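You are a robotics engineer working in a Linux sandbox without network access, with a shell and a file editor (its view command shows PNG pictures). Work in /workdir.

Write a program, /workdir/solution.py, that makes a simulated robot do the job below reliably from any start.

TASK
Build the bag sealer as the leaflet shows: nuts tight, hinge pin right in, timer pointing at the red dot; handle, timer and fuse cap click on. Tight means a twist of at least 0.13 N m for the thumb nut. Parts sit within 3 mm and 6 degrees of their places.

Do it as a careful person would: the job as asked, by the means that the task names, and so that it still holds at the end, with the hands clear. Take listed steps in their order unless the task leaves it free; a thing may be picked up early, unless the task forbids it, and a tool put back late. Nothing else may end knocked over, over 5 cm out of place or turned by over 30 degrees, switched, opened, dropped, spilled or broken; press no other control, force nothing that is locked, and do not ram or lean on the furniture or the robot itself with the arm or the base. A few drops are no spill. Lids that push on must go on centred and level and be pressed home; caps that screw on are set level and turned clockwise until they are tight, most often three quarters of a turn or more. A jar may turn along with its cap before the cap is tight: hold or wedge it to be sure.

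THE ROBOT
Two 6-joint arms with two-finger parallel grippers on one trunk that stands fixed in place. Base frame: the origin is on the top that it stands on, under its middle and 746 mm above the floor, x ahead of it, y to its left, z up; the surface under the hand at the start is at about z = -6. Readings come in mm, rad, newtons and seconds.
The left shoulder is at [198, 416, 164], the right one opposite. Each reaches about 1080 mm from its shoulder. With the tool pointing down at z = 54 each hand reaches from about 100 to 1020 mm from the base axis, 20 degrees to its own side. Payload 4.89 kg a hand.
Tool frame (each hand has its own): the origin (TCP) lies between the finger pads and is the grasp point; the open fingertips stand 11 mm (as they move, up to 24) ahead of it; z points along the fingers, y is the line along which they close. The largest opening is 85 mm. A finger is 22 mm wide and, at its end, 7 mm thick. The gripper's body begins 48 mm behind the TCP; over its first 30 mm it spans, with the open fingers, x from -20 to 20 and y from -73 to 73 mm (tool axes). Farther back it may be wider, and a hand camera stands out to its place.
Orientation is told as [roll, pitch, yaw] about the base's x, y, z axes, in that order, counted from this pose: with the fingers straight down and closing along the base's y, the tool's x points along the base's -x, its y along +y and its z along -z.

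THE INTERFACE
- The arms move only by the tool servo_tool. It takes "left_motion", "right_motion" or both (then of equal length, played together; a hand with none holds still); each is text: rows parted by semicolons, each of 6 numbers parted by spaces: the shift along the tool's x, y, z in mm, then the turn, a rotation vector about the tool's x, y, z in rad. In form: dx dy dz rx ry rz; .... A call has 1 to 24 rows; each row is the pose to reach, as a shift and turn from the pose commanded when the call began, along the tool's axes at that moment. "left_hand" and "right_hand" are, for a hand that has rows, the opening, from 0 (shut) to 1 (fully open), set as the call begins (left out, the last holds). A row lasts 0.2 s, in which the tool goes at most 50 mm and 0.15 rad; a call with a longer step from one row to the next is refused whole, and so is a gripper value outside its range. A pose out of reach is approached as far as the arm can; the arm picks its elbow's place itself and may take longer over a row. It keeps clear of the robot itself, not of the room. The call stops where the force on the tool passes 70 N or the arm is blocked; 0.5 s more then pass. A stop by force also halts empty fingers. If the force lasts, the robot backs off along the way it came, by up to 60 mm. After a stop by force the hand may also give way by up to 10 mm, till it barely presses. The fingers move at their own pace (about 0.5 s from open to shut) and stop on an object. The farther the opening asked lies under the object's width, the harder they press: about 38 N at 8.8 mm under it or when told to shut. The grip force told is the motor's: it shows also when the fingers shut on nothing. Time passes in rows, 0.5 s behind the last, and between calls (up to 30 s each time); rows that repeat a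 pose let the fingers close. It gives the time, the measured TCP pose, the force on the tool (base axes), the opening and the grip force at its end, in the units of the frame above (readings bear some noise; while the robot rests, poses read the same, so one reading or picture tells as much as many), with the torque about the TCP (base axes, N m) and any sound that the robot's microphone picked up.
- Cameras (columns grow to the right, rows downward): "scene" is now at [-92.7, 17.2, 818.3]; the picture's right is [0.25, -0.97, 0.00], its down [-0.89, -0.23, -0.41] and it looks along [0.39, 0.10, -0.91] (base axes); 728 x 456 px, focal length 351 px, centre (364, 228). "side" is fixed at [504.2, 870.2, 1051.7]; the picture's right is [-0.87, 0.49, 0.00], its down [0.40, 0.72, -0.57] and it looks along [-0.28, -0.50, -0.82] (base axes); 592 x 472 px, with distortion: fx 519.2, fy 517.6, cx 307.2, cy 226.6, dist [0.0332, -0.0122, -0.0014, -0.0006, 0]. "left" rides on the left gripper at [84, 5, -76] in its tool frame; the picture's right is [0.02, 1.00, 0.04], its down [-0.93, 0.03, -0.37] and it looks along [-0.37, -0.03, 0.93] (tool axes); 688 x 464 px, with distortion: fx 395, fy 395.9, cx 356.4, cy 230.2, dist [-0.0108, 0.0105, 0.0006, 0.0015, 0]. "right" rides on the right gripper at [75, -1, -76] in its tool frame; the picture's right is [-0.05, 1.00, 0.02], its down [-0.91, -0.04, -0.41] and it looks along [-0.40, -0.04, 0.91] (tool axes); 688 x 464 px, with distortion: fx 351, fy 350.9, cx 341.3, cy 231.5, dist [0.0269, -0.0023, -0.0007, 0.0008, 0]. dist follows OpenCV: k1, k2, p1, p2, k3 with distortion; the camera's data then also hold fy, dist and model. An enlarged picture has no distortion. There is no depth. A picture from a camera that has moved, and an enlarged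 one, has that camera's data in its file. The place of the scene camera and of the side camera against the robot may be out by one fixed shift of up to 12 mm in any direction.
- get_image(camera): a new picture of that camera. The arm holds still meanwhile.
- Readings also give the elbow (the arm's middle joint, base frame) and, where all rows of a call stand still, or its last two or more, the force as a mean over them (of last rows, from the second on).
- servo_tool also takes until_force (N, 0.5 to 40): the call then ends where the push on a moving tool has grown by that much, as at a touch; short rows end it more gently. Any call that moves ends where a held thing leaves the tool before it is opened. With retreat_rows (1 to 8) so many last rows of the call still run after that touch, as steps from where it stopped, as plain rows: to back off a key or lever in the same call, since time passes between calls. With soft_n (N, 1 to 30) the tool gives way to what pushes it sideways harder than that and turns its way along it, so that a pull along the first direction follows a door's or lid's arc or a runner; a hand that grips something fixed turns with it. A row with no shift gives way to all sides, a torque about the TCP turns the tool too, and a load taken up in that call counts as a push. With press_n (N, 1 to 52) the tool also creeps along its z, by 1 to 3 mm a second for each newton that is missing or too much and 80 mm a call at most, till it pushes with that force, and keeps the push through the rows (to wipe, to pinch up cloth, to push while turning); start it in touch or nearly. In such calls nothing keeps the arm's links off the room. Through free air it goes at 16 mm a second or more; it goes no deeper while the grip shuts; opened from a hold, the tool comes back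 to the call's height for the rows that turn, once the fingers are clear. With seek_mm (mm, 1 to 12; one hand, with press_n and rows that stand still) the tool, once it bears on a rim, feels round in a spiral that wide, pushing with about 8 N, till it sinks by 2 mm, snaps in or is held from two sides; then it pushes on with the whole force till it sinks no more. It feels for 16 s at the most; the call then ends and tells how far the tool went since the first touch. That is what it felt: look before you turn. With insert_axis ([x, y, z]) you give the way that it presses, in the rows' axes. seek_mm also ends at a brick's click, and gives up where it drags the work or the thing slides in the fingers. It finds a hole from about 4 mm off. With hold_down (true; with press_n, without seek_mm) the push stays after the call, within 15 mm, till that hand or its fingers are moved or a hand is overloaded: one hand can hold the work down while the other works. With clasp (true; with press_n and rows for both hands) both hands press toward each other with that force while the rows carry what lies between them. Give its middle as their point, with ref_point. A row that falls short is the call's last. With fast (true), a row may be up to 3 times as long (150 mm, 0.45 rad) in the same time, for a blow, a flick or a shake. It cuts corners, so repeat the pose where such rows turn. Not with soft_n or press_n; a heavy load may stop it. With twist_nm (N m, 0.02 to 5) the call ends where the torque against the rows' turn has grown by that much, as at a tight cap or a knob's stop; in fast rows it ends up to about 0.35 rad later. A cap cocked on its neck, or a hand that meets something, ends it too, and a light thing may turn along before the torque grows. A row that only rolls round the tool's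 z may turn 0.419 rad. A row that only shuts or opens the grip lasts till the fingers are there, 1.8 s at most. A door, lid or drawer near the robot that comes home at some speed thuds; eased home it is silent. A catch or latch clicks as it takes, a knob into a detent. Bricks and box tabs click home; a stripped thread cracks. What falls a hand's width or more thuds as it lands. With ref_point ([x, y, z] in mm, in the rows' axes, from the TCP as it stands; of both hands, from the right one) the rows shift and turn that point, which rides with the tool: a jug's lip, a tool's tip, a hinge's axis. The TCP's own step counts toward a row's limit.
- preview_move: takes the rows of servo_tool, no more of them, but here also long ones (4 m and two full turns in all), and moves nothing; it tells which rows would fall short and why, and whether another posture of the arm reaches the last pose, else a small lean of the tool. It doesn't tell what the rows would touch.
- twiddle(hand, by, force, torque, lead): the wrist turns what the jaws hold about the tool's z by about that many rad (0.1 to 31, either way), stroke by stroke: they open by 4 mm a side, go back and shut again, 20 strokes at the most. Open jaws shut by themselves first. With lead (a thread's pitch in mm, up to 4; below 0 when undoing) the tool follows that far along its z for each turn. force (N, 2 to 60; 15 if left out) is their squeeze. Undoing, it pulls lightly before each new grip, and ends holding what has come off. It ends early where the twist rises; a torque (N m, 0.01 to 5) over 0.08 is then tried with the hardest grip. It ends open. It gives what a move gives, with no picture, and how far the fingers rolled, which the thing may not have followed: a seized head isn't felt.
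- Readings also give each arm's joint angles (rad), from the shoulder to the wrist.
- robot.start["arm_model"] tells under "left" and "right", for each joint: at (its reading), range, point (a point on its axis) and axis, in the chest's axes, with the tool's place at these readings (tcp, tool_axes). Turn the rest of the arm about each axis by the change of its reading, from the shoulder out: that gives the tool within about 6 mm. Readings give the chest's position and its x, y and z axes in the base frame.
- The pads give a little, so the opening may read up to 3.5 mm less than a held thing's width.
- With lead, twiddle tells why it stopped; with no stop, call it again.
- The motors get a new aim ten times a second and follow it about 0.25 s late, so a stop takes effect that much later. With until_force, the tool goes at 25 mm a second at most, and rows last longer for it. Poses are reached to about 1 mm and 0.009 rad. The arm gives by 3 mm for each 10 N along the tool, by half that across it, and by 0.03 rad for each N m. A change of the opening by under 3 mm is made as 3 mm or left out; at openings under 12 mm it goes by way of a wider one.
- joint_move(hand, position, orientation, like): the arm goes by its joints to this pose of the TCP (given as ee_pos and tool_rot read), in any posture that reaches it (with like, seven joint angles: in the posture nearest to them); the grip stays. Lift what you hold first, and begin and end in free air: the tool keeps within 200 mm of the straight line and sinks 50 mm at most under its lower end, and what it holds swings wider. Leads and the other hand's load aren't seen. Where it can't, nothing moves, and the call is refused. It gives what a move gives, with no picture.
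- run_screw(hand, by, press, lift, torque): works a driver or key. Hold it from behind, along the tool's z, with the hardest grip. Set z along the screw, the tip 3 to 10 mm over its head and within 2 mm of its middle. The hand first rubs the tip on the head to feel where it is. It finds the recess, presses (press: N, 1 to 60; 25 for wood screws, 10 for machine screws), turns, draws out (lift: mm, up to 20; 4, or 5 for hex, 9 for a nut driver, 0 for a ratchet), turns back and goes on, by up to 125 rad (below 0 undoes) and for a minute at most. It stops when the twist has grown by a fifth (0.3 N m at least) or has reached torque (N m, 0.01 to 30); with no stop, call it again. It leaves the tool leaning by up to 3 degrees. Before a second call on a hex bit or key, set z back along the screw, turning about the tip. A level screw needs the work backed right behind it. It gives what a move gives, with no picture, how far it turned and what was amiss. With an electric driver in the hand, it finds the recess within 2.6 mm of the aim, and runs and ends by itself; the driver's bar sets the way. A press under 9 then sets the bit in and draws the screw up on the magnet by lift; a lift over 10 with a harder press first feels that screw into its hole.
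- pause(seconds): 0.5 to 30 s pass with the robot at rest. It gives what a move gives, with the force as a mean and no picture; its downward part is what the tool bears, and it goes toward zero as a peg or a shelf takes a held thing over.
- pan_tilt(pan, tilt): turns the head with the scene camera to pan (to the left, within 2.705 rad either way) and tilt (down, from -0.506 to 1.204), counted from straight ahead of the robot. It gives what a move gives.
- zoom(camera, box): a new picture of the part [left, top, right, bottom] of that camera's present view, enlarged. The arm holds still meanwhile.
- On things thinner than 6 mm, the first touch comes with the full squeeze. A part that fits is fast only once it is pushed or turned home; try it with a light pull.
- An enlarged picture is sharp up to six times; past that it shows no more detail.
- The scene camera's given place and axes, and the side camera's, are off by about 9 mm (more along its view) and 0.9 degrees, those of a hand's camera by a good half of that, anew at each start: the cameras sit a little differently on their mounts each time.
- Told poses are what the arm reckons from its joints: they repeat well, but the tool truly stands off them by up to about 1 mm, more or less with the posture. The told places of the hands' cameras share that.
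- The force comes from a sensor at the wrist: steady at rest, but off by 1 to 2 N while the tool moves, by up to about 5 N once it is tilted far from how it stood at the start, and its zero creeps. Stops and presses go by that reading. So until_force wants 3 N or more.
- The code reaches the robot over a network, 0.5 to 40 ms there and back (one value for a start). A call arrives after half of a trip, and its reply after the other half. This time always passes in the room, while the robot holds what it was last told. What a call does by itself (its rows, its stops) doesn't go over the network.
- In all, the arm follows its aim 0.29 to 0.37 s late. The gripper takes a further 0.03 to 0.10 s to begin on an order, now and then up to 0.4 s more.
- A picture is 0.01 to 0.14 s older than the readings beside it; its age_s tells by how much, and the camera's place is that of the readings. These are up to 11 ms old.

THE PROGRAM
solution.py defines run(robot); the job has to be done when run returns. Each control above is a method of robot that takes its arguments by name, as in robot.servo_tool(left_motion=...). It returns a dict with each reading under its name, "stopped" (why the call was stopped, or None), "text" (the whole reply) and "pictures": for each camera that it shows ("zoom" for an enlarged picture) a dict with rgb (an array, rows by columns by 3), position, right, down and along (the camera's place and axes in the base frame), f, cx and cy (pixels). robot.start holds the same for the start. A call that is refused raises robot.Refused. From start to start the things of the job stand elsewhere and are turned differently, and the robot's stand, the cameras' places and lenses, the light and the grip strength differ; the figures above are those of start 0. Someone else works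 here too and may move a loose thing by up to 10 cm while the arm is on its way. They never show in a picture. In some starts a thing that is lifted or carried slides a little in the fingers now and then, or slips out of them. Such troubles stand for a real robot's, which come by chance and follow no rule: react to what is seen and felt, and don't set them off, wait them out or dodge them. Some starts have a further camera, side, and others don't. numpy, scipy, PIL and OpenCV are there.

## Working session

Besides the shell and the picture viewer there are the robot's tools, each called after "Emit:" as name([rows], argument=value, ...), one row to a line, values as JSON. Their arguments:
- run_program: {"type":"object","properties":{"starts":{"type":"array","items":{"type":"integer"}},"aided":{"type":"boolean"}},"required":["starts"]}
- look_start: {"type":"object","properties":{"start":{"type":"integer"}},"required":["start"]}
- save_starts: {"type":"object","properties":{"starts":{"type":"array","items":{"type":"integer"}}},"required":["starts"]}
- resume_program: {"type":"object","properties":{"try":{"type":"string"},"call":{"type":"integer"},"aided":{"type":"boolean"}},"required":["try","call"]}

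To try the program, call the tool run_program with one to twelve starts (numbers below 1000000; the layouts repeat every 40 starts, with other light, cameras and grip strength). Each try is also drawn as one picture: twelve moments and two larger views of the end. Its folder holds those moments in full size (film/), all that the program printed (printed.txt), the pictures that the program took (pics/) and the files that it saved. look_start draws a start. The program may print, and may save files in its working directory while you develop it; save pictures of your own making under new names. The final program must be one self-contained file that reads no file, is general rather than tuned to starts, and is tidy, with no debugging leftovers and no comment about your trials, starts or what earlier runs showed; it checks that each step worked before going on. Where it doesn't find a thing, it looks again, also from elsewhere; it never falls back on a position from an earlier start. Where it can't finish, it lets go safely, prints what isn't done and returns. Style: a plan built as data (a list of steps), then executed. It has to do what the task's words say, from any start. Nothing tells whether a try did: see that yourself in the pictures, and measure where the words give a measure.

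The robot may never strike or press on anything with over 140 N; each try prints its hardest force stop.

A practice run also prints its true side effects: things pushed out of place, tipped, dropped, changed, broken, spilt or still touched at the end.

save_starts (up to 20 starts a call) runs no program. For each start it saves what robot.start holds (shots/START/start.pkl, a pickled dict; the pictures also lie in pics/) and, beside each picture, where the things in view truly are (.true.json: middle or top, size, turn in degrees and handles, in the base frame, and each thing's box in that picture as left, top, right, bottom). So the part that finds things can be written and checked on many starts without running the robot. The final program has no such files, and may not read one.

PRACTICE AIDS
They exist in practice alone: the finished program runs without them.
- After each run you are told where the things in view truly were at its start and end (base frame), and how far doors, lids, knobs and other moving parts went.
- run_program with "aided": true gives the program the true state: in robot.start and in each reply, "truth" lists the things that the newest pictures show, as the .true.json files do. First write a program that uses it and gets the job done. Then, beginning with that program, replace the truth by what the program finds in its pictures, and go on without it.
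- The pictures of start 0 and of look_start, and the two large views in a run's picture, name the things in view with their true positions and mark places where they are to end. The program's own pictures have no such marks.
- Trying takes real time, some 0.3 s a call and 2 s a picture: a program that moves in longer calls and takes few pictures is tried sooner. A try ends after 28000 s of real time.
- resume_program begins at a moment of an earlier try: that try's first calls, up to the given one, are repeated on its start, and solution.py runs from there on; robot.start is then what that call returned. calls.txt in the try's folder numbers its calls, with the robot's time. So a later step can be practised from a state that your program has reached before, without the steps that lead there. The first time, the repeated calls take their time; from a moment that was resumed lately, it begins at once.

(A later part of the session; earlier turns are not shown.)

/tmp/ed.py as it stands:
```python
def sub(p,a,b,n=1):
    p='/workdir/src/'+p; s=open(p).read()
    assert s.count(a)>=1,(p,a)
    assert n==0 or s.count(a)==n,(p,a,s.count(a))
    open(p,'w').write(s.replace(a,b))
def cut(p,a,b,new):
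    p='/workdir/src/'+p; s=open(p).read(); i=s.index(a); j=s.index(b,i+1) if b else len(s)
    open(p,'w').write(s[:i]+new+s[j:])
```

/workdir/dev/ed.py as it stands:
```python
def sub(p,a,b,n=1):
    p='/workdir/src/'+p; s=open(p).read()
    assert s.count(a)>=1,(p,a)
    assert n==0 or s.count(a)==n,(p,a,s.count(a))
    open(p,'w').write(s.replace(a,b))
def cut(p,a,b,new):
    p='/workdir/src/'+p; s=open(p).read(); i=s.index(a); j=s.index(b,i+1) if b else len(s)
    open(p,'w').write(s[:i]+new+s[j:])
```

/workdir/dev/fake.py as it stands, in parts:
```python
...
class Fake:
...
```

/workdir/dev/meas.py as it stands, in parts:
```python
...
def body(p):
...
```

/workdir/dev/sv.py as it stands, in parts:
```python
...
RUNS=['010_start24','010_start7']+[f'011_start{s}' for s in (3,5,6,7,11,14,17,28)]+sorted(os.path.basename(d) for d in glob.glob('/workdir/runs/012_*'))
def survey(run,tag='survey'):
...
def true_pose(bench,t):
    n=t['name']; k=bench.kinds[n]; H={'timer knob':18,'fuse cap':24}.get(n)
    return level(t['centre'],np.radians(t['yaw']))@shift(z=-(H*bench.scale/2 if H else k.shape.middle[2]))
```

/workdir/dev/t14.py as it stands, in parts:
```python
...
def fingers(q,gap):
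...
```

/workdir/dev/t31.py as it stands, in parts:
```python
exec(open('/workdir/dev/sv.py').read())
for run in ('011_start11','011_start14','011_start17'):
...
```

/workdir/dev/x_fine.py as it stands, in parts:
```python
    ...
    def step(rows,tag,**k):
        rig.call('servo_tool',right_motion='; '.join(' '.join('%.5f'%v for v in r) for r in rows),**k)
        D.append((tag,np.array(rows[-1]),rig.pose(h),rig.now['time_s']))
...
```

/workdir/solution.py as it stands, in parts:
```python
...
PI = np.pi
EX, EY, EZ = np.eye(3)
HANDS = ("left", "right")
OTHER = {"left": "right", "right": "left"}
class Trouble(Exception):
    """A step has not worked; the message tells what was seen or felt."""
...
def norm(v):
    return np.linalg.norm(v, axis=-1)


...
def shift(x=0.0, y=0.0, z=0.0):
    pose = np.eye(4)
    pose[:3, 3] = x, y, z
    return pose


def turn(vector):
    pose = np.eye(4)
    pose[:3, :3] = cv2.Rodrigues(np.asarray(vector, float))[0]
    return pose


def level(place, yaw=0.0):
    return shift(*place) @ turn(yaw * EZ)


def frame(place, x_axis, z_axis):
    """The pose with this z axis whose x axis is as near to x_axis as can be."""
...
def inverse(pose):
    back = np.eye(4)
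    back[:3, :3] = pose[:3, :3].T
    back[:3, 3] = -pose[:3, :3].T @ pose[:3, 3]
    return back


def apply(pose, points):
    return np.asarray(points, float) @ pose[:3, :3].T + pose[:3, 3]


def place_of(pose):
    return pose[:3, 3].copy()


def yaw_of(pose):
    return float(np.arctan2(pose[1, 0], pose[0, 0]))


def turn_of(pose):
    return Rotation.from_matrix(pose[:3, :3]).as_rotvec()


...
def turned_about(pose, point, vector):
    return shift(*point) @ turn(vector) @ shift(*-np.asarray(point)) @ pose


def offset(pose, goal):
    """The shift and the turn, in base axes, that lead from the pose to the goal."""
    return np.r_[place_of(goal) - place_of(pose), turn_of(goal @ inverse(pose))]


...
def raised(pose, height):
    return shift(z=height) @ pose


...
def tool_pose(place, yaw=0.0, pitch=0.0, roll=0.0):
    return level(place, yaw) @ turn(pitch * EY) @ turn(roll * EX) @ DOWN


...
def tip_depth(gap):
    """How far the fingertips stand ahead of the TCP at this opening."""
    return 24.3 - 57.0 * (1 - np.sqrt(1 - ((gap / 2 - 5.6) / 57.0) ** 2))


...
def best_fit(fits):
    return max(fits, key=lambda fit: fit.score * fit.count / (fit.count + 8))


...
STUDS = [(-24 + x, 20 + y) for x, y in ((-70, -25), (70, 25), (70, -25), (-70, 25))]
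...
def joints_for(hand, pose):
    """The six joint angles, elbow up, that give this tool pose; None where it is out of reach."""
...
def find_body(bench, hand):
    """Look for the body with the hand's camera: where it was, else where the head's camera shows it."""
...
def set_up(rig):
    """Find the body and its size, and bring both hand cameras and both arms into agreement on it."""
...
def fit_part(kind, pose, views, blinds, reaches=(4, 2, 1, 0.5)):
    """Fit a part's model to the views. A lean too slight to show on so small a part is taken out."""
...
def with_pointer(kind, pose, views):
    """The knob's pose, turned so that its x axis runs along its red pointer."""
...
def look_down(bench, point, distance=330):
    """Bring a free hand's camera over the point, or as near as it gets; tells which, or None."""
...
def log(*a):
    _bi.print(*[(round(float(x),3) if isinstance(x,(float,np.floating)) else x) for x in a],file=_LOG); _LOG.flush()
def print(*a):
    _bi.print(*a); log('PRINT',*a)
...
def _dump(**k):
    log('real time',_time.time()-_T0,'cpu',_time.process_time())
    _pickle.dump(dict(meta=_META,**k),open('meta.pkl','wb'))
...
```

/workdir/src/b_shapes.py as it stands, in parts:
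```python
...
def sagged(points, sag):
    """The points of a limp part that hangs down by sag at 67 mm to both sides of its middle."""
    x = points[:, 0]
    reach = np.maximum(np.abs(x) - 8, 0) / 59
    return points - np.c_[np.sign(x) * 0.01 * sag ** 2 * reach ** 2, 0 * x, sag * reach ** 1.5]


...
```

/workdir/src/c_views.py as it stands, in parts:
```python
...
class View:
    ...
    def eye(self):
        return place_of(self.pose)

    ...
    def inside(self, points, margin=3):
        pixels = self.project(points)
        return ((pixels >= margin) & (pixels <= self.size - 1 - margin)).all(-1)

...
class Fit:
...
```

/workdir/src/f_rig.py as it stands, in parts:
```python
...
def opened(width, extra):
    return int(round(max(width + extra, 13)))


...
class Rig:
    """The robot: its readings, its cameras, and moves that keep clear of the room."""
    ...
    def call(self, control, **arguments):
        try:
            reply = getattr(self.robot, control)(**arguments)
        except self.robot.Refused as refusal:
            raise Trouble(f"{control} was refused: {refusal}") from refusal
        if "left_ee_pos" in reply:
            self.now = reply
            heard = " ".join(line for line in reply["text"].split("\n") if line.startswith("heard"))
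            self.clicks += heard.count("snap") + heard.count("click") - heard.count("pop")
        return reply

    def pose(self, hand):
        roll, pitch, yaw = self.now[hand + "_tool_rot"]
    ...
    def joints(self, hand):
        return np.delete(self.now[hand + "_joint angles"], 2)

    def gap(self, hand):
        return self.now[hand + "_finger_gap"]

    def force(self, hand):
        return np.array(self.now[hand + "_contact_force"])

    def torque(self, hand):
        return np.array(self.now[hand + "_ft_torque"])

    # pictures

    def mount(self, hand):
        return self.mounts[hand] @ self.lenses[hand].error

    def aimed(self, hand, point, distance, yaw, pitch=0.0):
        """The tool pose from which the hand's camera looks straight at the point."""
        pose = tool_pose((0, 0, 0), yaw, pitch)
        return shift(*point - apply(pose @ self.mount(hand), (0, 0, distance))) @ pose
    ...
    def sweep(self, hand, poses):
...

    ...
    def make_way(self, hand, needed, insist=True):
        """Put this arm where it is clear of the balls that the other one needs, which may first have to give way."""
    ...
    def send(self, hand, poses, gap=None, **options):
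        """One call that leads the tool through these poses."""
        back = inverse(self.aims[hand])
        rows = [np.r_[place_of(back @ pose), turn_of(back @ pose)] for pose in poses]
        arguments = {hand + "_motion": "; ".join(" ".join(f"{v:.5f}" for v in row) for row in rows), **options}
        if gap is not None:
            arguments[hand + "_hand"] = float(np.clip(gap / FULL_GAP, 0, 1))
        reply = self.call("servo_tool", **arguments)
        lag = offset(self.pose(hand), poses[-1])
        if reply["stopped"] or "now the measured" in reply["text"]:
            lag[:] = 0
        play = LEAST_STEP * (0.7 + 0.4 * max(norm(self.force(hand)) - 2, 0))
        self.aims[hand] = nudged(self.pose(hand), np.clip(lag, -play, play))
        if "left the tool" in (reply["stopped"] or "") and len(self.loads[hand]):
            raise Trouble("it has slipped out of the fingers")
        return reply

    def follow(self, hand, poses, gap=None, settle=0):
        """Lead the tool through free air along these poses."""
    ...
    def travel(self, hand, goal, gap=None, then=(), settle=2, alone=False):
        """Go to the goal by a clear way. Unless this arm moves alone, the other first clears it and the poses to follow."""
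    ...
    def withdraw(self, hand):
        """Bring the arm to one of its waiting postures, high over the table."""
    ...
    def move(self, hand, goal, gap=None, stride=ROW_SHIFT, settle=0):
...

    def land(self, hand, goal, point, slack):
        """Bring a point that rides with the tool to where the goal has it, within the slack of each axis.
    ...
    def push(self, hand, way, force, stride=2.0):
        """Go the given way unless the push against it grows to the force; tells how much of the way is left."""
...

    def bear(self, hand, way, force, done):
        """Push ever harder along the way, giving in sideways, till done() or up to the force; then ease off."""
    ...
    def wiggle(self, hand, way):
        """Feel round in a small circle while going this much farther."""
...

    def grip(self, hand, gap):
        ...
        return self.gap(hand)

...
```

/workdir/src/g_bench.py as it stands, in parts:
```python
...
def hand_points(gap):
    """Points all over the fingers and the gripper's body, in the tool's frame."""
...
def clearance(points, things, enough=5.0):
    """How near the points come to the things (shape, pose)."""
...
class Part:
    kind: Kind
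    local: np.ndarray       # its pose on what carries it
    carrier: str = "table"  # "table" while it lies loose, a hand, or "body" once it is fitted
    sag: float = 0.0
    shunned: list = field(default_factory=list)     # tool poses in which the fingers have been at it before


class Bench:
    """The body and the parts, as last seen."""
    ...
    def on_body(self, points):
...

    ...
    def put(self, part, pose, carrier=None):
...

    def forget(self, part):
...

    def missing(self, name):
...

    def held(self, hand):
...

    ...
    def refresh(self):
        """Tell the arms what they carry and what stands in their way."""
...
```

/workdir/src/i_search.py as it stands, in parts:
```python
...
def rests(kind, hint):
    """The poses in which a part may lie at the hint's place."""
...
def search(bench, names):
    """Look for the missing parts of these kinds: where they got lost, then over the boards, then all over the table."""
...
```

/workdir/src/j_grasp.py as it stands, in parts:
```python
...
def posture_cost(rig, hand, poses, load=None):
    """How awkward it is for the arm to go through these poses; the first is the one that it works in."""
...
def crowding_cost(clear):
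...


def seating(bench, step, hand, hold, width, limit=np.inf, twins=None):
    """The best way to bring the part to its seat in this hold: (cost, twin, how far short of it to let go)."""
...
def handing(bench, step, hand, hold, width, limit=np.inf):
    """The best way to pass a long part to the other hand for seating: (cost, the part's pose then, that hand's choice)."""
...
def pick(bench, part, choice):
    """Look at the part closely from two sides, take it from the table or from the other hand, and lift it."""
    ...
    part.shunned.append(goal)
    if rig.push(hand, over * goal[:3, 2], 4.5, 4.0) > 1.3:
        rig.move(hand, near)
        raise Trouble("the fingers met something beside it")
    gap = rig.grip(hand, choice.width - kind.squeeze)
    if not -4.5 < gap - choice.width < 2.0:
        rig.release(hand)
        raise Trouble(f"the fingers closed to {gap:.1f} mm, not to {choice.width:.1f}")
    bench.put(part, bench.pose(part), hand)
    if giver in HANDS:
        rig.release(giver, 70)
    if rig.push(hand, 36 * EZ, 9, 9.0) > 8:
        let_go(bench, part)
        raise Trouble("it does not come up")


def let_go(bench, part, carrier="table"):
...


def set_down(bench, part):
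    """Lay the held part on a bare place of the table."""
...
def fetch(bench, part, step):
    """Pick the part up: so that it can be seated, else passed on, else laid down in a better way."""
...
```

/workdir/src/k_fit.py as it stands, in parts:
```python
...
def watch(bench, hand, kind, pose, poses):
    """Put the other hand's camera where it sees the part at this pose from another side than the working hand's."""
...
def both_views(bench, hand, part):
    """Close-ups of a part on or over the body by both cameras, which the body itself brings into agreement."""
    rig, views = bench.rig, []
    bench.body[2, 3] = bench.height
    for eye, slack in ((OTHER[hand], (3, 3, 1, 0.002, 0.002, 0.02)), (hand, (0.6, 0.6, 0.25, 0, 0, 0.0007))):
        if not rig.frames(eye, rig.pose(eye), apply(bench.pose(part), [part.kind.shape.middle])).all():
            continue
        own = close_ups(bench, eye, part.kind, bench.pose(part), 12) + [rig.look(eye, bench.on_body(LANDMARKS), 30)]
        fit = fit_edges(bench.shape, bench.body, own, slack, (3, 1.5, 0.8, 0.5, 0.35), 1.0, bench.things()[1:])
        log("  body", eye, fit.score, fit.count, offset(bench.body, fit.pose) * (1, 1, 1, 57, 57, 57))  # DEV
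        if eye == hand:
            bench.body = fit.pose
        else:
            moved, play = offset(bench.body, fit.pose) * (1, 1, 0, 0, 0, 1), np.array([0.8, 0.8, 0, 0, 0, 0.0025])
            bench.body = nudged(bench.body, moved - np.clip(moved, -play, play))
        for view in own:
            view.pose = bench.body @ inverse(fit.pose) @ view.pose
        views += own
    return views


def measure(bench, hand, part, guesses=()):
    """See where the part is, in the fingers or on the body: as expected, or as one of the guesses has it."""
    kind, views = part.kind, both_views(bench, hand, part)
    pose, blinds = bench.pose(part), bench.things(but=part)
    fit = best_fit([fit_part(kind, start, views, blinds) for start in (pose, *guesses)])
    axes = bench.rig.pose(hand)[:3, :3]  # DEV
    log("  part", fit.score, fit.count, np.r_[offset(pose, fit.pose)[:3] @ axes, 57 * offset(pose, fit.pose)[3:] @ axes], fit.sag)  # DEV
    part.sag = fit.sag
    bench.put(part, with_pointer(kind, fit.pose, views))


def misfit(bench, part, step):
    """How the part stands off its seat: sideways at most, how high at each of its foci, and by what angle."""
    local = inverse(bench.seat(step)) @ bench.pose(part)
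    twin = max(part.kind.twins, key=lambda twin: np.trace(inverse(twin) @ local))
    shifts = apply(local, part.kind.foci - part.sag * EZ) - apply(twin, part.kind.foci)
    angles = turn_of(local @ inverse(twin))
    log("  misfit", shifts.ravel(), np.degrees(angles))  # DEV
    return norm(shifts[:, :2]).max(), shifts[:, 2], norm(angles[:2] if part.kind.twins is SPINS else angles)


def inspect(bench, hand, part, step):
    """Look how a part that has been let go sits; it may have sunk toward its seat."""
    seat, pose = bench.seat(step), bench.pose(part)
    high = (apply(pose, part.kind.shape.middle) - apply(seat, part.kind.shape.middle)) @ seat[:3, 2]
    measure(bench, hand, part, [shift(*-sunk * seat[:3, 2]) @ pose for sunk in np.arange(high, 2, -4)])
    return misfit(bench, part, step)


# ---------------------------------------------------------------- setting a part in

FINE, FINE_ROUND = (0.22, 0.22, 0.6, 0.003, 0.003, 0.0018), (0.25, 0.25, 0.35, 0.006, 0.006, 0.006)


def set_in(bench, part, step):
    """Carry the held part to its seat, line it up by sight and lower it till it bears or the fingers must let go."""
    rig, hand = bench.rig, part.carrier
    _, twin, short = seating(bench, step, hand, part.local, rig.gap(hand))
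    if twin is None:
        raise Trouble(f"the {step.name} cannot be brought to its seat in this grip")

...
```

```bash
cd /workdir/dev; python3 - <<'E'
from ed import *
sub('f_rig.py','''        if "left the tool" in (reply["stopped"] or "") and len(self.loads[hand]):
            raise Trouble("it has slipped out of the fingers")
''','')
sub('f_rig.py','''            self.clicks += heard.count("snap") + heard.count("click") - heard.count("pop")
''','''            self.clicks += heard.count("snap") + heard.count("click") - heard.count("pop")
        if any(len(self.loads[hand]) and not self.holds(hand) for hand in HANDS):
            raise Trouble("it has slipped out of the fingers")
''')
sub('f_rig.py','''    def force(self, hand):''','''    def holds(self, hand):
        return self.gap(hand) > 1.5 and self.now[hand + "_grip_force"] > 2

    def force(self, hand):''')
cut('f_rig.py','    def torque(self','    # pictures','')
sub('k_fit.py','''        if eye == hand:
            bench.body = fit.pose
''','''        if fit.score < 0.45 and fit.count > 150:
            bench.body = find_body(bench, OTHER[hand])
            bench.refresh()
            raise Trouble("the body no longer stands where it stood")
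        if eye == hand:
            bench.body = fit.pose
''')
cut('k_fit.py','def measure(',None,'''def measure(bench, hand, part, guesses=()):
    """See where the part is, in the fingers or on the body: as expected, as a guess has it, or slid or tipped from there."""
    kind, views = part.kind, both_views(bench, hand, part)
    pose, tool, blinds = bench.pose(part), bench.rig.pose(hand), bench.things(but=part)
    sags = (0, 4, 7) if kind.shape.limp else (0,)
    fit = best_fit([fit_part(kind, start, views, blinds, sag=sag) for start in (pose, *guesses) for sag in sags])
    if fit.score < 0.6 or fit.weakest < 0.4:
        log("  poor", fit.score, fit.weakest, fit.count)  # DEV
        starts = [shift(*slide * tool[:3, axis]) @ pose for axis in (0, 2) for slide in (-12, -6, 6, 12)]
        starts += [turned_about(pose, apply(tool, (0, 0, 15)), swing / kind.shape.radius * tool[:3, 1]) for swing in (-16, -8, 8, 16)]
        fit = best_fit([fit] + [fit_part(kind, start, views, blinds, (6, 4, 2, 1, 0.5), fit.sag) for start in starts])
    axes = bench.rig.pose(hand)[:3, :3]  # DEV
    log("  part", fit.score, fit.weakest, fit.count, np.r_[offset(pose, fit.pose)[:3] @ axes, 57 * offset(pose, fit.pose)[3:] @ axes], fit.sag)  # DEV
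    if fit.score < 0.35:
        if part.carrier not in HANDS:
            bench.forget(part)
        raise Trouble("it does not show where it should be")
    part.sag = fit.sag
    bench.put(part, with_pointer(kind, fit.pose, views))


def misfit(bench, part, step):
    """How the part stands off its seat: how far sideways and how high at the worst of its foci, and by what turn."""
    local = inverse(bench.seat(step)) @ bench.pose(part)
    twin = max(part.kind.twins, key=lambda twin: np.trace(inverse(twin) @ local))
    shifts = apply(local, sagged(part.kind.foci, part.sag)) - apply(twin, part.kind.foci)
    angles = turn_of(local @ inverse(twin)) * (1, 1, not part.kind.spins)
    log("  misfit", shifts.ravel(), np.degrees(angles))  # DEV
    return norm(shifts[:, :2]).max(), shifts[:, 2].max(), angles


def inspect(bench, part, step):
    """Look how a part that has been let go sits; it may have sunk toward its seat."""
    rig, seat, pose = bench.rig, bench.seat(step), bench.pose(part)
    middle = apply(pose, part.kind.shape.middle)
    if part.hand is None or norm(place_of(rig.pose(part.hand)) - middle) > 100:
        part.hand = look_down(bench, middle, 200)
        watch(bench, part.hand, part.kind, pose, [rig.pose(part.hand)])
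    high = (middle - apply(seat, part.kind.shape.middle)) @ seat[:3, 2]
    measure(bench, part.hand, part, [shift(*-sunk * seat[:3, 2]) @ pose for sunk in np.arange(high, 2, -4)])
    return misfit(bench, part, step)


# ---------------------------------------------------------------- setting a part in

FINE, FINE_ROUND = (0.22, 0.22, 0.6, 0.003, 0.003, 0.0018), (0.25, 0.25, 0.35, 0.006, 0.006, 0.006)
OVER_ALL = 112.0        # a height that clears all of the body


def set_in(bench, part, step, twin):
    """Carry the held part to its seat, line it up by sight, lower it till it bears or the fingers must stop, and let go."""
    rig, hand, kind = bench.rig, part.carrier, part.kind
    part.hand = hand

    def seated(height):
        return bench.seat(step) @ shift(z=height) @ twin

    def tool(height):
        return seated(height) @ inverse(part.local)

    def height():
        return (place_of(rig.pose(hand)) - place_of(tool(0))) @ axis

    def lower(goal):
        return rig.push(hand, (goal - height()) * axis, 5) if height() > goal + 0.7 else 0.0

    entry, axis = step.entry * bench.scale, bench.seat(step)[:3, 2]
    hover = entry + step.margin
    rig.travel(hand, raised(tool(hover), max(bench.on_body(OVER_ALL * EZ)[2] - seated(hover)[2, 3], 20)), then=[tool(0)], settle=0)
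    watch(bench, hand, kind, seated(hover), [tool(hover), tool(0), raised(tool(0), 70)])
    measure(bench, hand, part)
    rig.move(hand, tool(hover + max(part.sag, 0)), stride=12, settle=1)
    measure(bench, hand, part)
    hover += max(part.sag, 0)
    short = seating(bench, step, hand, part.local, rig.gap(hand), twins=[twin])[2]
    if short is None:
        raise Trouble("it has slid in the fingers")
    rig.land(hand, tool(hover), place_of(seated(hover)), FINE_ROUND if kind.round else FINE)
    if kind.shape.limp:
        lower(entry + part.sag - 2)
        rig.wiggle(hand, -2 * axis)
    if lower(short) > 2.5 and height() > step.bears + 2.5:
        log("STUCK", step.name, height())  # DEV
        rig.wiggle(hand, -1.2 * axis)
        if lower(short) > 2.5 and height() > step.bears + 2.5:
            stuck = height()
            rig.move(hand, tool(hover), stride=8)
            raise Trouble(f"it bears {stuck:.0f} mm short of its seat")
    log("SET IN", step.name, "short", short, "height", height())  # DEV
    if step.push:
        rig.bear(hand, -axis, step.push, lambda: rig.clicks > 0 or height() < short + 1)
        log("PUSHED", height(), rig.clicks)  # DEV
    if step.slide:
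        rig.push(hand, step.slide * bench.body[:3, 0], 4, 1.2)
    let_go(bench, part, "body")


def deliver(bench, part, step):
    """Seat the held part; if its grip does not allow that or has failed twice, pass it on or lay it down."""
    rig, hand = bench.rig, part.carrier
    part.tries += 1
    if part.tries <= 3:
        twin = seating(bench, step, hand, part.local, rig.gap(hand))[1]
        if twin is not None:
            return set_in(bench, part, step, twin)
        _, pose, choice = handing(bench, step, hand, part.local, rig.gap(hand))
        log("handing", None if pose is None else (place_of(pose), yaw_of(pose), choice.cost))  # DEV
        if choice:
            giving = pose @ inverse(part.local)
            rig.travel(hand, giving, then=[giving @ shift(z=-70)])
            return pick(bench, part, choice)
    set_down(bench, part)
''')
sub('g_bench.py','''    sag: float = 0.0
''','''    sag: float = 0.0
    hand: str = None        # the hand that works on it on the body
    tries: int = 0          # how often it was to be seated in the present grip
''')
sub('j_grasp.py','''    bench.put(part, bench.pose(part), hand)
    if giver in HANDS:''','''    bench.put(part, bench.pose(part), hand)
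    part.tries = 0
    if giver in HANDS:''')
open('/workdir/src/l_secure.py','w').write('''# ---------------------------------------------------------------- making a part fast

def reach(bench, part, poses, gap, turns=(0,)):
    """Bring a hand to 25 mm over the handiest of these tool poses, from which it must be free to make the turns."""
    rig, things = bench.rig, bench.things(but=part)
    options = []
    for hand, pose in itertools.product(HANDS, poses):
        work = [pose @ turn(angle * EZ) for angle in turns]
        cost = posture_cost(rig, hand, work) + crowding_cost(clearance(apply(raised(pose, 1), hand_points(gap)), things))
        if cost < np.inf:
            options.append((cost + 3 * np.abs(joints_for(hand, pose) - rig.joints(hand)).max() + 4 * (hand != part.hand), hand, work))
    if not options:
        raise Trouble("neither hand can get at it on the body")
    _, part.hand, work = min(options, key=lambda option: option[0])
    here, over = rig.pose(part.hand), raised(work[0], 25)
    if norm(offset(here, over) * (1, 1, 0, 60, 60, 20)) < 15:
        rig.make_way(OTHER[part.hand], rig.sweep(part.hand, [over, *work]))
        rig.move(part.hand, over, gap, settle=2)
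    else:
        rig.travel(part.hand, over, gap, then=work)
    return work[0]


def press(bench, part, point, force, done=lambda height: False):
    """Press straight down on the point with shut fingers; tells how high over it they bear."""
    rig = bench.rig
    pose = reach(bench, part, [tool_pose(point + tip_depth(0) * EZ, yaw_of(bench.body) + yaw) for yaw in np.arange(12) * PI / 6], 0)

    def height():
        return rig.pose(part.hand)[2, 3] - pose[2, 3]

    rig.land(part.hand, raised(pose, 25), point, (0.4, 0.4, 2, 0.01, 0.01, 0.1))
    rig.push(part.hand, -28 * EZ, 6, 3.0)
    rig.bear(part.hand, -EZ, force, lambda: height() < -3 or done(height()))
    borne = height()
    log("PRESS", force, borne, rig.clicks)  # DEV
    rig.move(part.hand, raised(pose, 32), stride=16)
    return borne


def require(part, holds, complaint):
    """A part that does not sit as it should counts as loose again, to be taken off and set anew."""
    if not holds:
        part.loosened = True
        raise Trouble(complaint)


def bed(bench, part, step):
    """See that a long part lies flat in its place; where there is doubt, press its ends down and feel their height."""
    aside, high, _ = inspect(bench, part, step)
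    if aside > 2 or high > 1.3 or part.kind.shape.limp:
        require(part, aside < 6, f"it lies {aside:.0f} mm beside its place")
        ends = apply(bench.seat(step), bench.scale * np.array(step.top) * [(1, 1, 1), (-1, 1, 1)])
        high = max(press(bench, part, end, 10) for end in ends)
        require(part, high < 1.6, f"an end stands {high:.1f} mm high")
        aside, high, _ = inspect(bench, part, step)
        require(part, aside < 3 and high < 3, f"it lies {aside:.1f} mm aside and {high:.1f} mm high")


def screw(bench, part, step):
    """Run the nut down its stud till the twist tells that it is tight."""
    rig, width = bench.rig, part.kind.grasps[0].width
    aside, high, _ = inspect(bench, part, step)
    require(part, aside < 2.5 and high < step.bears + 3, "it does not sit on its stud")
    place = apply(bench.seat(step), (0, 0, 4.2 + tip_depth(width)))
    pose = reach(bench, part, [tool_pose(place, yaw) for yaw in np.arange(24) * PI / 12], opened(width, 10), np.linspace(0, 2.7, 7))
    for _ in range(8):
        rig.land(part.hand, pose, place_of(bench.seat(step)), (0.35, 0.35, 0.6, 0.006, 0.006, 0.1))
        reply = rig.call("twiddle", hand=part.hand, by=10.4, force=20, torque=NUT_TORQUE, lead=0.8)
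        rig.aims[part.hand] = rig.pose(part.hand)
        if "stopped" in reply["text"]:
            break
    rig.grip(part.hand, opened(width, 12))
    rig.move(part.hand, raised(rig.aims[part.hand], 35), stride=12)
    high = inspect(bench, part, step)[1]
    if "torque asked" not in reply["text"] or high > 2:
        raise Trouble(f"it is not tight, and stands {high:.1f} mm high")


def sink(bench, part, step):
    """Press the fuse down into its holder."""
    aside, high, angles = inspect(bench, part, step)
    require(part, aside < 2.5 and norm(angles) < 0.2, "it does not stand in its holder")
    top = apply(bench.seat(step), bench.scale * np.array(step.top))
    for force in (36, 48, 56):
        high = press(bench, part, top, force, lambda height: height < 0.5)
        bench.put(part, raised(bench.seat(step), high))
        if high < 1.5:
            return
    log("FUSE HIGH", high)  # DEV


def click(bench, part, step):
    """Press the part on till it clicks."""
    rig = bench.rig
    aside, high, angles = inspect(bench, part, step)
    if rig.clicks <= 0 or high > 1.5:
        require(part, aside < 2.5 and norm(angles[:2]) < 0.2 and abs(angles[2]) < 0.06, "it is not set on straight")
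        top = apply(bench.seat(step), bench.scale * np.array(step.top))
        press(bench, part, top, 60, lambda height: rig.clicks > 0 and height < 1.2)
        aside, high, angles = inspect(bench, part, step)
    if rig.clicks <= 0 or high > 2:
        raise Trouble(f"it has not clicked on, and stands {high:.1f} mm high")
    require(part, aside < 2.5 and norm(angles) < 0.09, "it has clicked on askew")


def drive(bench, part, step):
    """Push the pin right in with the side of the shut fingers."""
    rig = bench.rig
    aside, out, _ = inspect(bench, part, step)
    require(part, aside < 3, "it does not stick in its hole")
    if out > 0.8:
        seat = bench.seat(step)
        place = apply(seat, bench.scale * np.array(step.top) + (0, 0, 11 + out + 5)) + (tip_depth(0) - 7) * EZ
        yaw = np.arctan2(seat[1, 2], seat[0, 2])
        pose = reach(bench, part, [tool_pose(place, yaw), tool_pose(place, yaw + PI)], 0)
        rig.move(part.hand, pose, stride=12)
        rig.push(part.hand, -(out + 7) * seat[:3, 2], 5, 1.0)
        rig.follow(part.hand, [pose, raised(pose, 35)])
        out = inspect(bench, part, step)[1]
    if out > 1.5:
        raise Trouble(f"it stands {out:.1f} mm out")
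''')
sub('l_secure.py','''def require(part, holds, complaint):''','''def require(bench, part, holds, complaint):''')
sub('l_secure.py','''        part.loosened = True
''','''        bench.put(part, bench.pose(part), "table")
''')
sub('l_secure.py','require(part,','require(bench, part,',0)
open('/workdir/src/y_plan.py','w').write('''# ---------------------------------------------------------------- the plan

NUT_TORQUE = 0.2        # N m; the task asks for 0.13 at least
MOST_MOVES = 24         # for one step


@dataclass(eq=False)
class Step:
    name: str
    seat: np.ndarray        # the part's pose on the body, or on the part named by on; it goes in against its z axis
    secure: object          # what makes it fast and checks it, once it is let go
    top: tuple              # where it may be pressed
    entry: float            # at this height over its seat it first meets what takes it
    safe: float             # up to this height it may be let go
    bears: float = 0.0      # at this height it stops unless it is pushed or turned
    margin: float = 4.0     # how far over the entry it is lined up
    push: float = 0.0       # N with which it is pushed on while in the fingers
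    slide: float = 0.0      # how far it is slid along the body, up to a stop
    on: str = None


PLAN = [
    Step("insulating bar", shift(-24, 20, 51), bed, (80, 0, 12), entry=7, safe=6.3, margin=7),
    Step("heating strip", shift(-24, 20, 63), bed, (84, 0, 1), entry=7, safe=5.5),
    Step("non-stick cover", shift(-24, 20, 58), bed, (72, 0, 7), entry=17, safe=8, margin=5),
    *[Step("clamp strip", shift(-24, y, 59), bed, (54, 0, 6), entry=16, safe=13) for y in (-5, 45)],
    *[Step("thumb nut", shift(x, y, 65), screw, (0, 0, 12), entry=10, safe=7, bears=5) for x, y in STUDS],
    Step("ceramic fuse", shift(-127, -44, 58), sink, (0, 0, 32), entry=17, safe=12, bears=15, push=22),
    Step("fuse cap", shift(-127, -44, 70), click, (0, 0, 24), entry=20, safe=10, bears=9, margin=10, push=18),
    Step("timer knob", level((-24, -39, 59), PI), click, (0, 0, 17), entry=11.2, safe=7, bears=1.5),
    Step("pressure arm", shift(-4.3, 20, 66), bed, (85, 0, 32), entry=36, safe=4, slide=3),
    Step("hinge pin", frame((125, 41.5, 87), EZ, -EY), drive, (0, 0, 52), entry=38, safe=12),
    Step("arm handle", shift(-111.5, 0, 32), click, (0, 0, 32), entry=12, safe=7, bears=1, push=18, on="pressure arm"),
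]


def find(bench, step):
    """A loose part of the step's kind. One that has fallen right into its place counts as set in."""
    if bench.missing(step.name):
        search(bench, [step.name])
    loose = [part for part in bench.parts if part.kind.name == step.name and part.carrier == "table"]
    if not loose:
        raise Trouble("it was not found")
    part = min(loose, key=lambda part: misfit(bench, part, step)[0])
    aside, high, angles = misfit(bench, part, step)
    if aside < 2 and high < step.safe and norm(angles) < 0.1:
        bench.put(part, bench.pose(part), "body")
    return part


def recover(bench, troubles):
    """Note what has been lost from the fingers; when troubles keep coming, begin afresh from waiting postures."""
    rig = bench.rig
    for hand in HANDS:
        if bench.held(hand) and not rig.holds(hand):
            bench.forget(bench.held(hand))
    if troubles > 1:
        for hand in HANDS:
            with suppress(Trouble):
                rig.withdraw(hand)


def carry_out(bench, step):
    """Do whatever the state of the step's part calls for next, till it is fast; tells whether that was reached."""
    part, troubles = None, []
    bench.rig.clicks = 0
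    for _ in range(MOST_MOVES):
        try:
            stray = next((held for held in map(bench.held, HANDS) if held and held is not part), None)
            if stray:
                set_down(bench, stray)
            elif part not in bench.parts:
                part = find(bench, step)
            elif part.carrier == "table":
                fetch(bench, part, step)
            elif part.carrier in HANDS:
                deliver(bench, part, step)
            else:
                step.secure(bench, part, step)
                return True
        except Trouble as trouble:
            print(f"{step.name}: {trouble}")
            troubles.append(str(trouble))
            recover(bench, len(troubles))
            if troubles.count(troubles[-1]) > (6 if part in bench.parts else 2):
                break
    return False


def clear_hands(rig, bench):
    """Lay down whatever is still held, and take both hands away from the work."""
    for hand in HANDS:
        with suppress(Trouble):
            if bench and bench.held(hand):
                set_down(bench, bench.held(hand))
        with suppress(Trouble):
            rig.withdraw(hand)


def run(robot):
    rig, bench, steps = Rig(robot), None, list(PLAN)
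    try:
        TAG[0] = "cal"  # DEV
        bench = set_up(rig)
        TAG[0] = "survey"; _G.update(body=bench.body.copy(), scale=bench.scale, table=rig.table, leaflet=rig.leaflet)  # DEV
        search(bench, LOOKS)
        bench.boards.append(rig.clutter)
        log("MISSING", [n for n in LOOKS if bench.missing(n)]); _B.append(bench)  # DEV
        while steps and carry_out(bench, steps[0]):
            steps.pop(0)
    except Trouble as trouble:
        print(trouble)
    clear_hands(rig, bench)
    print("Not done: " + ", ".join(step.name for step in steps) if steps else "The bag sealer is built.")
''')
open('/workdir/dev/x_full.py','w').write('''_G={}; _B=[]
_co=carry_out
def carry_out(bench,step):
    TAG[0]=step.name; log('=======',PLAN.index(step),step.name,'t',bench.rig.now['time_s'],'call',_N[0],'real',round(_time.time()-_T0))
    _snap(bench,PLAN.index(step))
    return _co(bench,step)
def _snap(bench,i):
    r=bench.rig
    _G.setdefault('snaps',{})[i]=dict(call=_N[0],body=bench.body.copy(),height=bench.height,scale=bench.scale,boards=bench.boards,lost=dict(bench.lost),parts=[(p.kind.name,p.local.copy(),p.carrier,p.sag) for p in bench.parts],
        lenses={h:dict(vars(l)) for h,l in r.lenses.items()},mounts=r.mounts,aims=dict(r.aims),table=r.table,leaflet=r.leaflet,now={k:v for k,v in r.now.items() if k not in('pictures','arm_model','truth')})
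    _pickle.dump(dict(meta=_META,**_G),open('meta.pkl','wb'))
_run=run
def run(robot):
    try: _run(robot)
    except Exception:
        import traceback; print(traceback.format_exc()[-900:])
    finally: _dump(truth=robot.start.get('truth'),**_G)
''')
E
cd /workdir; dev/mk.sh x_full.py; python3 -m pyflakes solution.py 2>&1 | head; grep -n "check_hold\|rig.grip(.*, 3)\|rig.torque" src/*.py
```

```text
python3.13: No module named pyflakes
```

```bash
cd /workdir/dev; python3 - <<'E'
from ed import *
sub('l_secure.py','''        if "stopped" in reply["text"]:''','''        log("TW", reply["stopped"], rig.joints(part.hand)[5])  # DEV
        if reply["stopped"] or "\\nstopped" in reply["text"]:''')
E
cat > t32.py <<'E'
# kinematic smoke test of the whole plan with perfect sight
exec(open('/workdir/dev/sv.py').read())
Rig.travel=_tr
VERB=os.environ.get('V')
def log(*a):
    if VERB and str(a[0]).startswith(('choice','handing')): print(*a)
_fe=fit_edges
def perfect():
    global fit_edges,fit_part,with_pointer
    fit_edges=lambda shape,pose,*a,**k: Fit(pose.copy(),.8,500,0.,.8)
    fit_part=lambda kind,pose,*a,**k: Fit(pose.copy(),.8,500,0.,.8)
    with_pointer=lambda k,p,v:p
Rig.look=lambda s,*a,**k: type('V',(),dict(pose=np.eye(4)))()
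Rig.holds=lambda s,h:True
Fake.twiddle=lambda s,**k: dict(s.now,stopped='x',text='torque asked')
_pick=pick
def pick(b,p,c):
    b.rig.robot.width=c.width
    try: _pick(b,p,c)
    finally: b.rig.robot.width=0
_insp=inspect
def inspect(b,p,s):
    if p.kind.name=='hinge pin' and not hasattr(p,'seen'): p.seen=1; b.put(p,b.seat(s)@shift(z=1.9))
    else: b.put(p,b.seat(s))
    return _insp(b,p,s)
_press=press
def press(b,*a):
    _press(b,*a); b.rig.clicks=1; return 0
for run in (sys.argv[3:] or RUNS[int(sys.argv[1])::int(sys.argv[2])]):
    fit_edges=_fe
    m,b0,V=survey(run); s=int(run.split('start')[1])
    rig=Rig(Fake(s%40)); rig.table=m['table']; rig.leaflet=m['leaflet']; bench=Bench(rig,m['body'].copy(),m['scale'])
    A=[]
    for t in m['all']:
        if t['name'] in bench.kinds and not any(u['name']==t['name'] and norm(np.array(u['centre'])-t['centre'])<8 for u in A): A.append(t)
    for t in A:
        k=bench.kinds[t['name']]; P=true_pose(bench,t); c=np.array(t['centre'])
        if t['tilt']>45 or k.name=='pressure arm':
            R=[r for y in ([0] if k.round else np.arange(0,PI,PI/30)) for r in rests(k,level(c,y)) if abs(np.degrees(np.arccos(np.clip(r[2,2],-1,1)))-t['tilt'])<45]
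            P=best_fit([_fe(k.shape,shift(*c-apply(r,k.shape.middle))@r,[v for v in V if v.inside(c[None])[0]][:2],(2,2,2,.01,.01,.2),(5,3,1.5),4) for r in R]).pose
        bench.put(Part(k,P),P)
    perfect(); bench.boards.append(rig.clutter); out=[]
    for st in PLAN:
        if not any(p.kind.name==st.name and p.carrier=='table' for p in bench.parts): out.append('-'); continue
        t0=time.time(); t1=rig.robot.t; ok=carry_out(bench,st); out.append(f"{'ok' if ok else 'FAIL'}:{time.time()-t0:.0f}/{rig.robot.t-t1:.0f}")
    clear_hands(rig,bench); print(run,*out,flush=True)
E
(V=1 timeout 550 python3 t32.py 0 1 012_start145 011_start6 > /tmp/a.txt 2>&1 &  V=1 timeout 550 python3 t32.py 0 1 012_start130 012_start159 > /tmp/b.txt 2>&1; wait); cut -c1-170 /tmp/a.txt | tail -50; grep -v ^choice /tmp/b.txt | tail
```

```text
choice insulating bar 8.909920299487432 left 22 (array([0., 0., 3.]), array([ 0.,  0., -1.]))
choice heating strip 2.8362667983454712 left 14 (array([ 0. ,  0. , -1.7]), array([ 0.,  0., -1.]))
choice pressure arm 10.346998488564916 left 27 (array([-2.8,  0. , 12. ]), array([ 0.,  0., -1.]))
choice non-stick cover 7.869780510947635 left 29 (array([0., 0., 2.]), array([ 0.,  0., -1.]))
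choice clamp strip 4.618040482620955 left 22 (array([0., 0., 0.]), array([ 0.,  0., -1.]))
choice clamp strip 4.715089724327679 left 22 (array([0., 0., 0.]), array([ 0.,  0., -1.]))
choice thumb nut 12.035098335815004 left 25 (array([0. , 0. , 4.5]), array([ 0.13, -0.22, -0.97]))
choice thumb nut 4.676634891149953 left 25 (array([0. , 0. , 1.5]), array([ 0.,  0., -1.]))
choice thumb nut 11.537799019637001 left 25 (array([-0. ,  0. ,  4.5]), array([ 0.22,  0.13, -0.97]))
choice thumb nut 3.872635593480729 left 25 (array([0. , 0. , 1.5]), array([ 0.,  0., -1.]))
choice ceramic fuse 3.080712029122102 left 15 (array([ 0. ,  0. , 16.5]), array([ 0.,  0., -1.]))
choice fuse cap 0.19192315129716941 left 28 (array([0. , 0. , 4.5]), array([ 0.,  0., -1.]))
choice timer knob 1.801648805961878 left 33 (array([0. , 0. , 1.5]), array([ 0.,  0., -1.]))
choice pressure arm 0.7680714750215574 left 27 (array([-2.8,  0. , 12. ]), array([ 0.,  0., -1.]))
choice hinge pin 4.981488754641593 left 22 (array([ 5. ,  0. , 46.5]), array([ 1.,  0., -0.]))
choice arm handle 1.8633348060424573 left 43 (array([ 0. ,  0. , 10.5]), array([ 0.,  0., -1.]))
012_start145 ok:1/42 ok:0/19 ok:2/77 ok:0/19 ok:0/25 ok:3/28 ok:1/41 ok:1/27 ok:1/31 ok:2/29 ok:0/28 ok:0/36 ok:0/38 ok:1/31 ok:1/34
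choice insulating bar 4.168750675840601 right 22 (array([0., 0., 3.]), array([ 0.,  0., -1.]))
choice heating strip 1.8853897770644716 right 15 (array([ 0. ,  0. , -1.7]), array([ 0.,  0., -1.]))
choice non-stick cover 1.7032633790153278 right 30 (array([0., 0., 2.]), array([ 0.,  0., -1.]))
choice clamp strip 4.389242518262158 right 23 (array([0., 0., 0.]), array([ 0.,  0., -1.]))
choice clamp strip 6.917522008530401 right 23 (array([0., 0., 0.]), array([ 0.,  0., -1.]))
choice thumb nut 4.2756502618193295 left 26 (array([0. , 0. , 1.5]), array([ 0.,  0., -1.]))
choice thumb nut 11.104426928700782 left 26 (array([-0. , -0. ,  4.5]), array([ 0.25,  0.07, -0.97]))
choice thumb nut 11.218879704330114 left 26 (array([0. , 0. , 4.5]), array([ 0.22, -0.13, -0.97]))
choice thumb nut 31.465864842757693 right 26 (array([1.84, 0.  , 7.5 ]), array([0.87, 0.  , 0.5 ]))
choice ceramic fuse 3.6008618361988143 left 15 (array([ 0. ,  0. , 19.5]), array([ 0.,  0., -1.]))
choice fuse cap 5.884364851941628 left 29 (array([0., 0., 6.]), array([-0.26,  0.  , -0.97]))
choice timer knob 20.716222480373276 right 34 (array([0. , 0. , 4.5]), array([ 0.26, -0.  , -0.97]))
choice pressure arm 3.2941143714494165 right 29 (array([-2.96,  0.  , 12.  ]), array([ 0.,  0., -1.]))
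choice hinge pin 4.587966320207254 left 23 (array([ 5. ,  0. , 49.5]), array([ 1.,  0., -0.]))
choice arm handle inf None 0 None
choice arm handle inf None 0 None
choice arm handle 48.60166285192848 left 44 (array([-0.99,  4.9 , 22.5 ]), array([-0.14,  0.69,  0.71]))
handing None
choice arm handle 15.683194779128822 left 44 (array([-2.23,  4.48, 12.  ]), array([-0.39,  0.78, -0.5 ]))
011_start6 ok:0/21 ok:0/35 ok:1/42 ok:0/22 ok:1/39 ok:1/29 ok:2/29 ok:2/27 ok:9/57 ok:4/34 ok:4/36 ok:10/49 ok:1/40 ok:2/42 ok:24/71
handing (array([316.79,  -7.63, 234.74]), 2.094392717998498, np.float64(18.74727687769352))
012_start130 ok:1/33 ok:0/26 ok:1/47 ok:1/31 ok:1/24 ok:3/43 ok:2/29 ok:7/51 ok:20/62 ok:14/38 ok:4/34 ok:1/30 ok:2/51 ok:3/45 ok:15/42
```

```bash
cd /workdir/dev; cut -c1-170 /tmp/b.txt | tail -22
```

```text
choice insulating bar 3.8200975367400525 left 22 (array([0., 0., 3.]), array([ 0.,  0., -1.]))
choice heating strip 3.7730172983980967 left 14 (array([ 0. ,  0. , -1.7]), array([ 0.,  0., -1.]))
choice non-stick cover 1.3445160697073444 right 30 (array([0., 0., 2.]), array([ 0.,  0., -1.]))
choice clamp strip 6.21136765439876 left 22 (array([0., 0., 0.]), array([ 0.,  0., -1.]))
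choice clamp strip 11.387162749539073 left 22 (array([0., 0., 0.]), array([ 0.,  0., -1.]))
choice thumb nut 19.78996560294078 left 26 (array([-0. , -0. ,  4.5]), array([-0.07, -0.25, -0.97]))
choice thumb nut 11.551007021055087 left 26 (array([0. , 0. , 4.5]), array([ 0.18,  0.18, -0.97]))
choice thumb nut 23.433355855871717 right 26 (array([0. , 0. , 4.5]), array([-0.13,  0.22, -0.97]))
choice thumb nut 36.11498784606728 right 26 (array([0. , 0. , 4.5]), array([ 0.25, -0.07, -0.97]))
choice ceramic fuse 13.61721281005021 left 15 (array([-0. ,  0. , 19.5]), array([ 0.22, -0.13, -0.97]))
choice fuse cap 6.118576506695191 left 29 (array([ 0., -0.,  6.]), array([-0.18, -0.18, -0.97]))
choice timer knob 1.8386535633895191 left 34 (array([0. , 0. , 1.5]), array([ 0.,  0., -1.]))
choice pressure arm inf None 0 None
choice pressure arm 21.718387411017435 right 40 (array([-30.93,  -7.67,  15.53]), array([ 0., -1.,  0.]))
handing (array([316.79,  -7.63, 234.74]), 2.094392717998498, np.float64(18.74727687769352))
choice hinge pin 8.28147341603407 left 23 (array([ 5.,  0., 48.]), array([ 1.,  0., -0.]))
choice arm handle 9.965375960790738 left 44 (array([ 4.83,  1.29, 12.  ]), array([ 0.48,  0.13, -0.87]))
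012_start130 ok:1/33 ok:0/26 ok:1/47 ok:1/31 ok:1/24 ok:3/43 ok:2/29 ok:7/51 ok:20/62 ok:14/38 ok:4/34 ok:1/30 ok:2/51 ok:3/45 ok:15/42
```

```bash
cd /workdir/dev; V=1 timeout 150 python3 -u t32.py 0 1 012_start159 2>&1 | cut -c1-150 | tail; python3 - <<'E'
import pickle,numpy as np
m=pickle.load(open('/workdir/runs/012_start159/meta.pkl','rb'))
for t in m['all']: print(t['name'],t['centre'],t['yaw'],t['tilt'],end='; ')
print(m['table'][:3,3],m['leaflet'][:3,3])
E
```

```text
choice clamp strip 5.649959899354176 left 22 (array([0., 0., 0.]), array([ 0.,  0., -1.]))
choice thumb nut 4.517958799271914 left 26 (array([0. , 0. , 1.5]), array([ 0.,  0., -1.]))
choice thumb nut 10.300103095685975 left 26 (array([0. , 0. , 1.5]), array([ 0.,  0., -1.]))
choice thumb nut 15.848027073959926 right 26 (array([0. , 0. , 1.5]), array([ 0.,  0., -1.]))
choice thumb nut 11.649628641758476 left 26 (array([0. , 0. , 4.5]), array([-0.22,  0.13, -0.97]))
choice ceramic fuse 5.810892927363603 left 15 (array([ 0.,  0., 18.]), array([ 0.,  0., -1.]))
choice fuse cap inf None 0 None
choice fuse cap inf None 0 None
choice fuse cap 36.47879740766654 left 29 (array([ 5. , -0. ,  1.5]), array([ 1., -0., -0.]))
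handing None
sealer body [379.0, -111.0, 46.0] 44.0 0; insulating bar [366.0, -355.0, 19.0] 10.0 0; heating strip [304.0, 67.0, 16.0] -162.0 0; non-stick cover [379.0, -429.0, 16.0] 10.0 0; clamp strip [283.0, 146.0, 17.0] 18.0 0; clamp strip [296.0, 104.0, 17.0] -158.0 0; ceramic fuse [276.0, 210.0, 21.0] 144.0 0; pressure arm [390.0, -514.0, 31.0] 10.0 0; hinge pin [398.0, 213.0, 13.0] -76.0 90; thumb nut [140.0, 86.0, 3.0] 152.0 0; thumb nut [174.0, 234.0, 12.0] -48.0 0; thumb nut [189.0, 196.0, 12.0] 116.0 0; thumb nut [193.0, 247.0, 12.0] -162.0 0; fuse cap [472.0, 141.0, 8.0] -75.0 90; timer knob [104.0, 247.0, 6.0] -40.0 0; arm handle [379.0, 315.0, 13.0] 7.0 0; [739.74484253 -75.51335758  -2.42210483] [570.50271464 -98.16511578  -5.        ]
```

View /workdir/runs/012_start159/pics/000_scene.png

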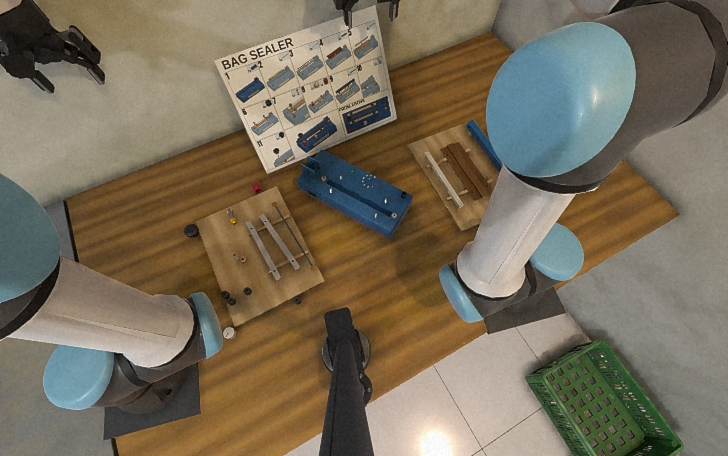

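```bash
cd /workdir/dev; sed -i "s/    if VERB and str(a\[0\]).startswith(('choice','handing')): print(\*a)/    if VERB and str(a[0]).startswith(('choice','handing')): print(round(time.process_time()),*a)/" t32.py; V=1 timeout 240 python3 -u -c "
import faulthandler,sys; faulthandler.dump_traceback_later(230); sys.argv=['t32.py','0','1','012_start159']; exec(open('t32.py').read())" 2>&1 | cut -c1-110 | tail -24
```

```text
5 choice clamp strip 5.649959899354176 left 22 (array([0., 0., 0.]), array([ 0.,  0., -1.]))
6 choice thumb nut 4.517958799271914 left 26 (array([0. , 0. , 1.5]), array([ 0.,  0., -1.]))
9 choice thumb nut 10.300103095685975 left 26 (array([0. , 0. , 1.5]), array([ 0.,  0., -1.]))
11 choice thumb nut 15.848027073959926 right 26 (array([0. , 0. , 1.5]), array([ 0.,  0., -1.]))
17 choice thumb nut 11.649628641758476 left 26 (array([0. , 0. , 4.5]), array([-0.22,  0.13, -0.97]))
23 choice ceramic fuse 5.810892927363603 left 15 (array([ 0.,  0., 18.]), array([ 0.,  0., -1.]))
31 choice fuse cap inf None 0 None
33 choice fuse cap inf None 0 None
141 choice fuse cap 36.47879740766654 left 29 (array([ 5. , -0. ,  1.5]), array([ 1., -0., -0.]))
141 handing None
151 choice fuse cap inf None 0 None
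153 choice fuse cap inf None 0 None
Timeout (0:03:50)!
Thread 0x00007fd1ed2ab780 (most recent call first):
  File "/workdir/src/a_geometry.py", line 36 in norm
  File "/workdir/src/j_grasp.py", line 79 in bare_places
  File "/workdir/src/j_grasp.py", line 93 in laying
  File "/workdir/src/j_grasp.py", line 231 in <lambda>
  File "/workdir/src/j_grasp.py", line 144 in choose
  File "/workdir/src/j_grasp.py", line 232 in fetch
  File "/workdir/src/y_plan.py", line 75 in carry_out
  File "<string>", line 45 in <module>
  File "<string>", line 2 in <module>
```

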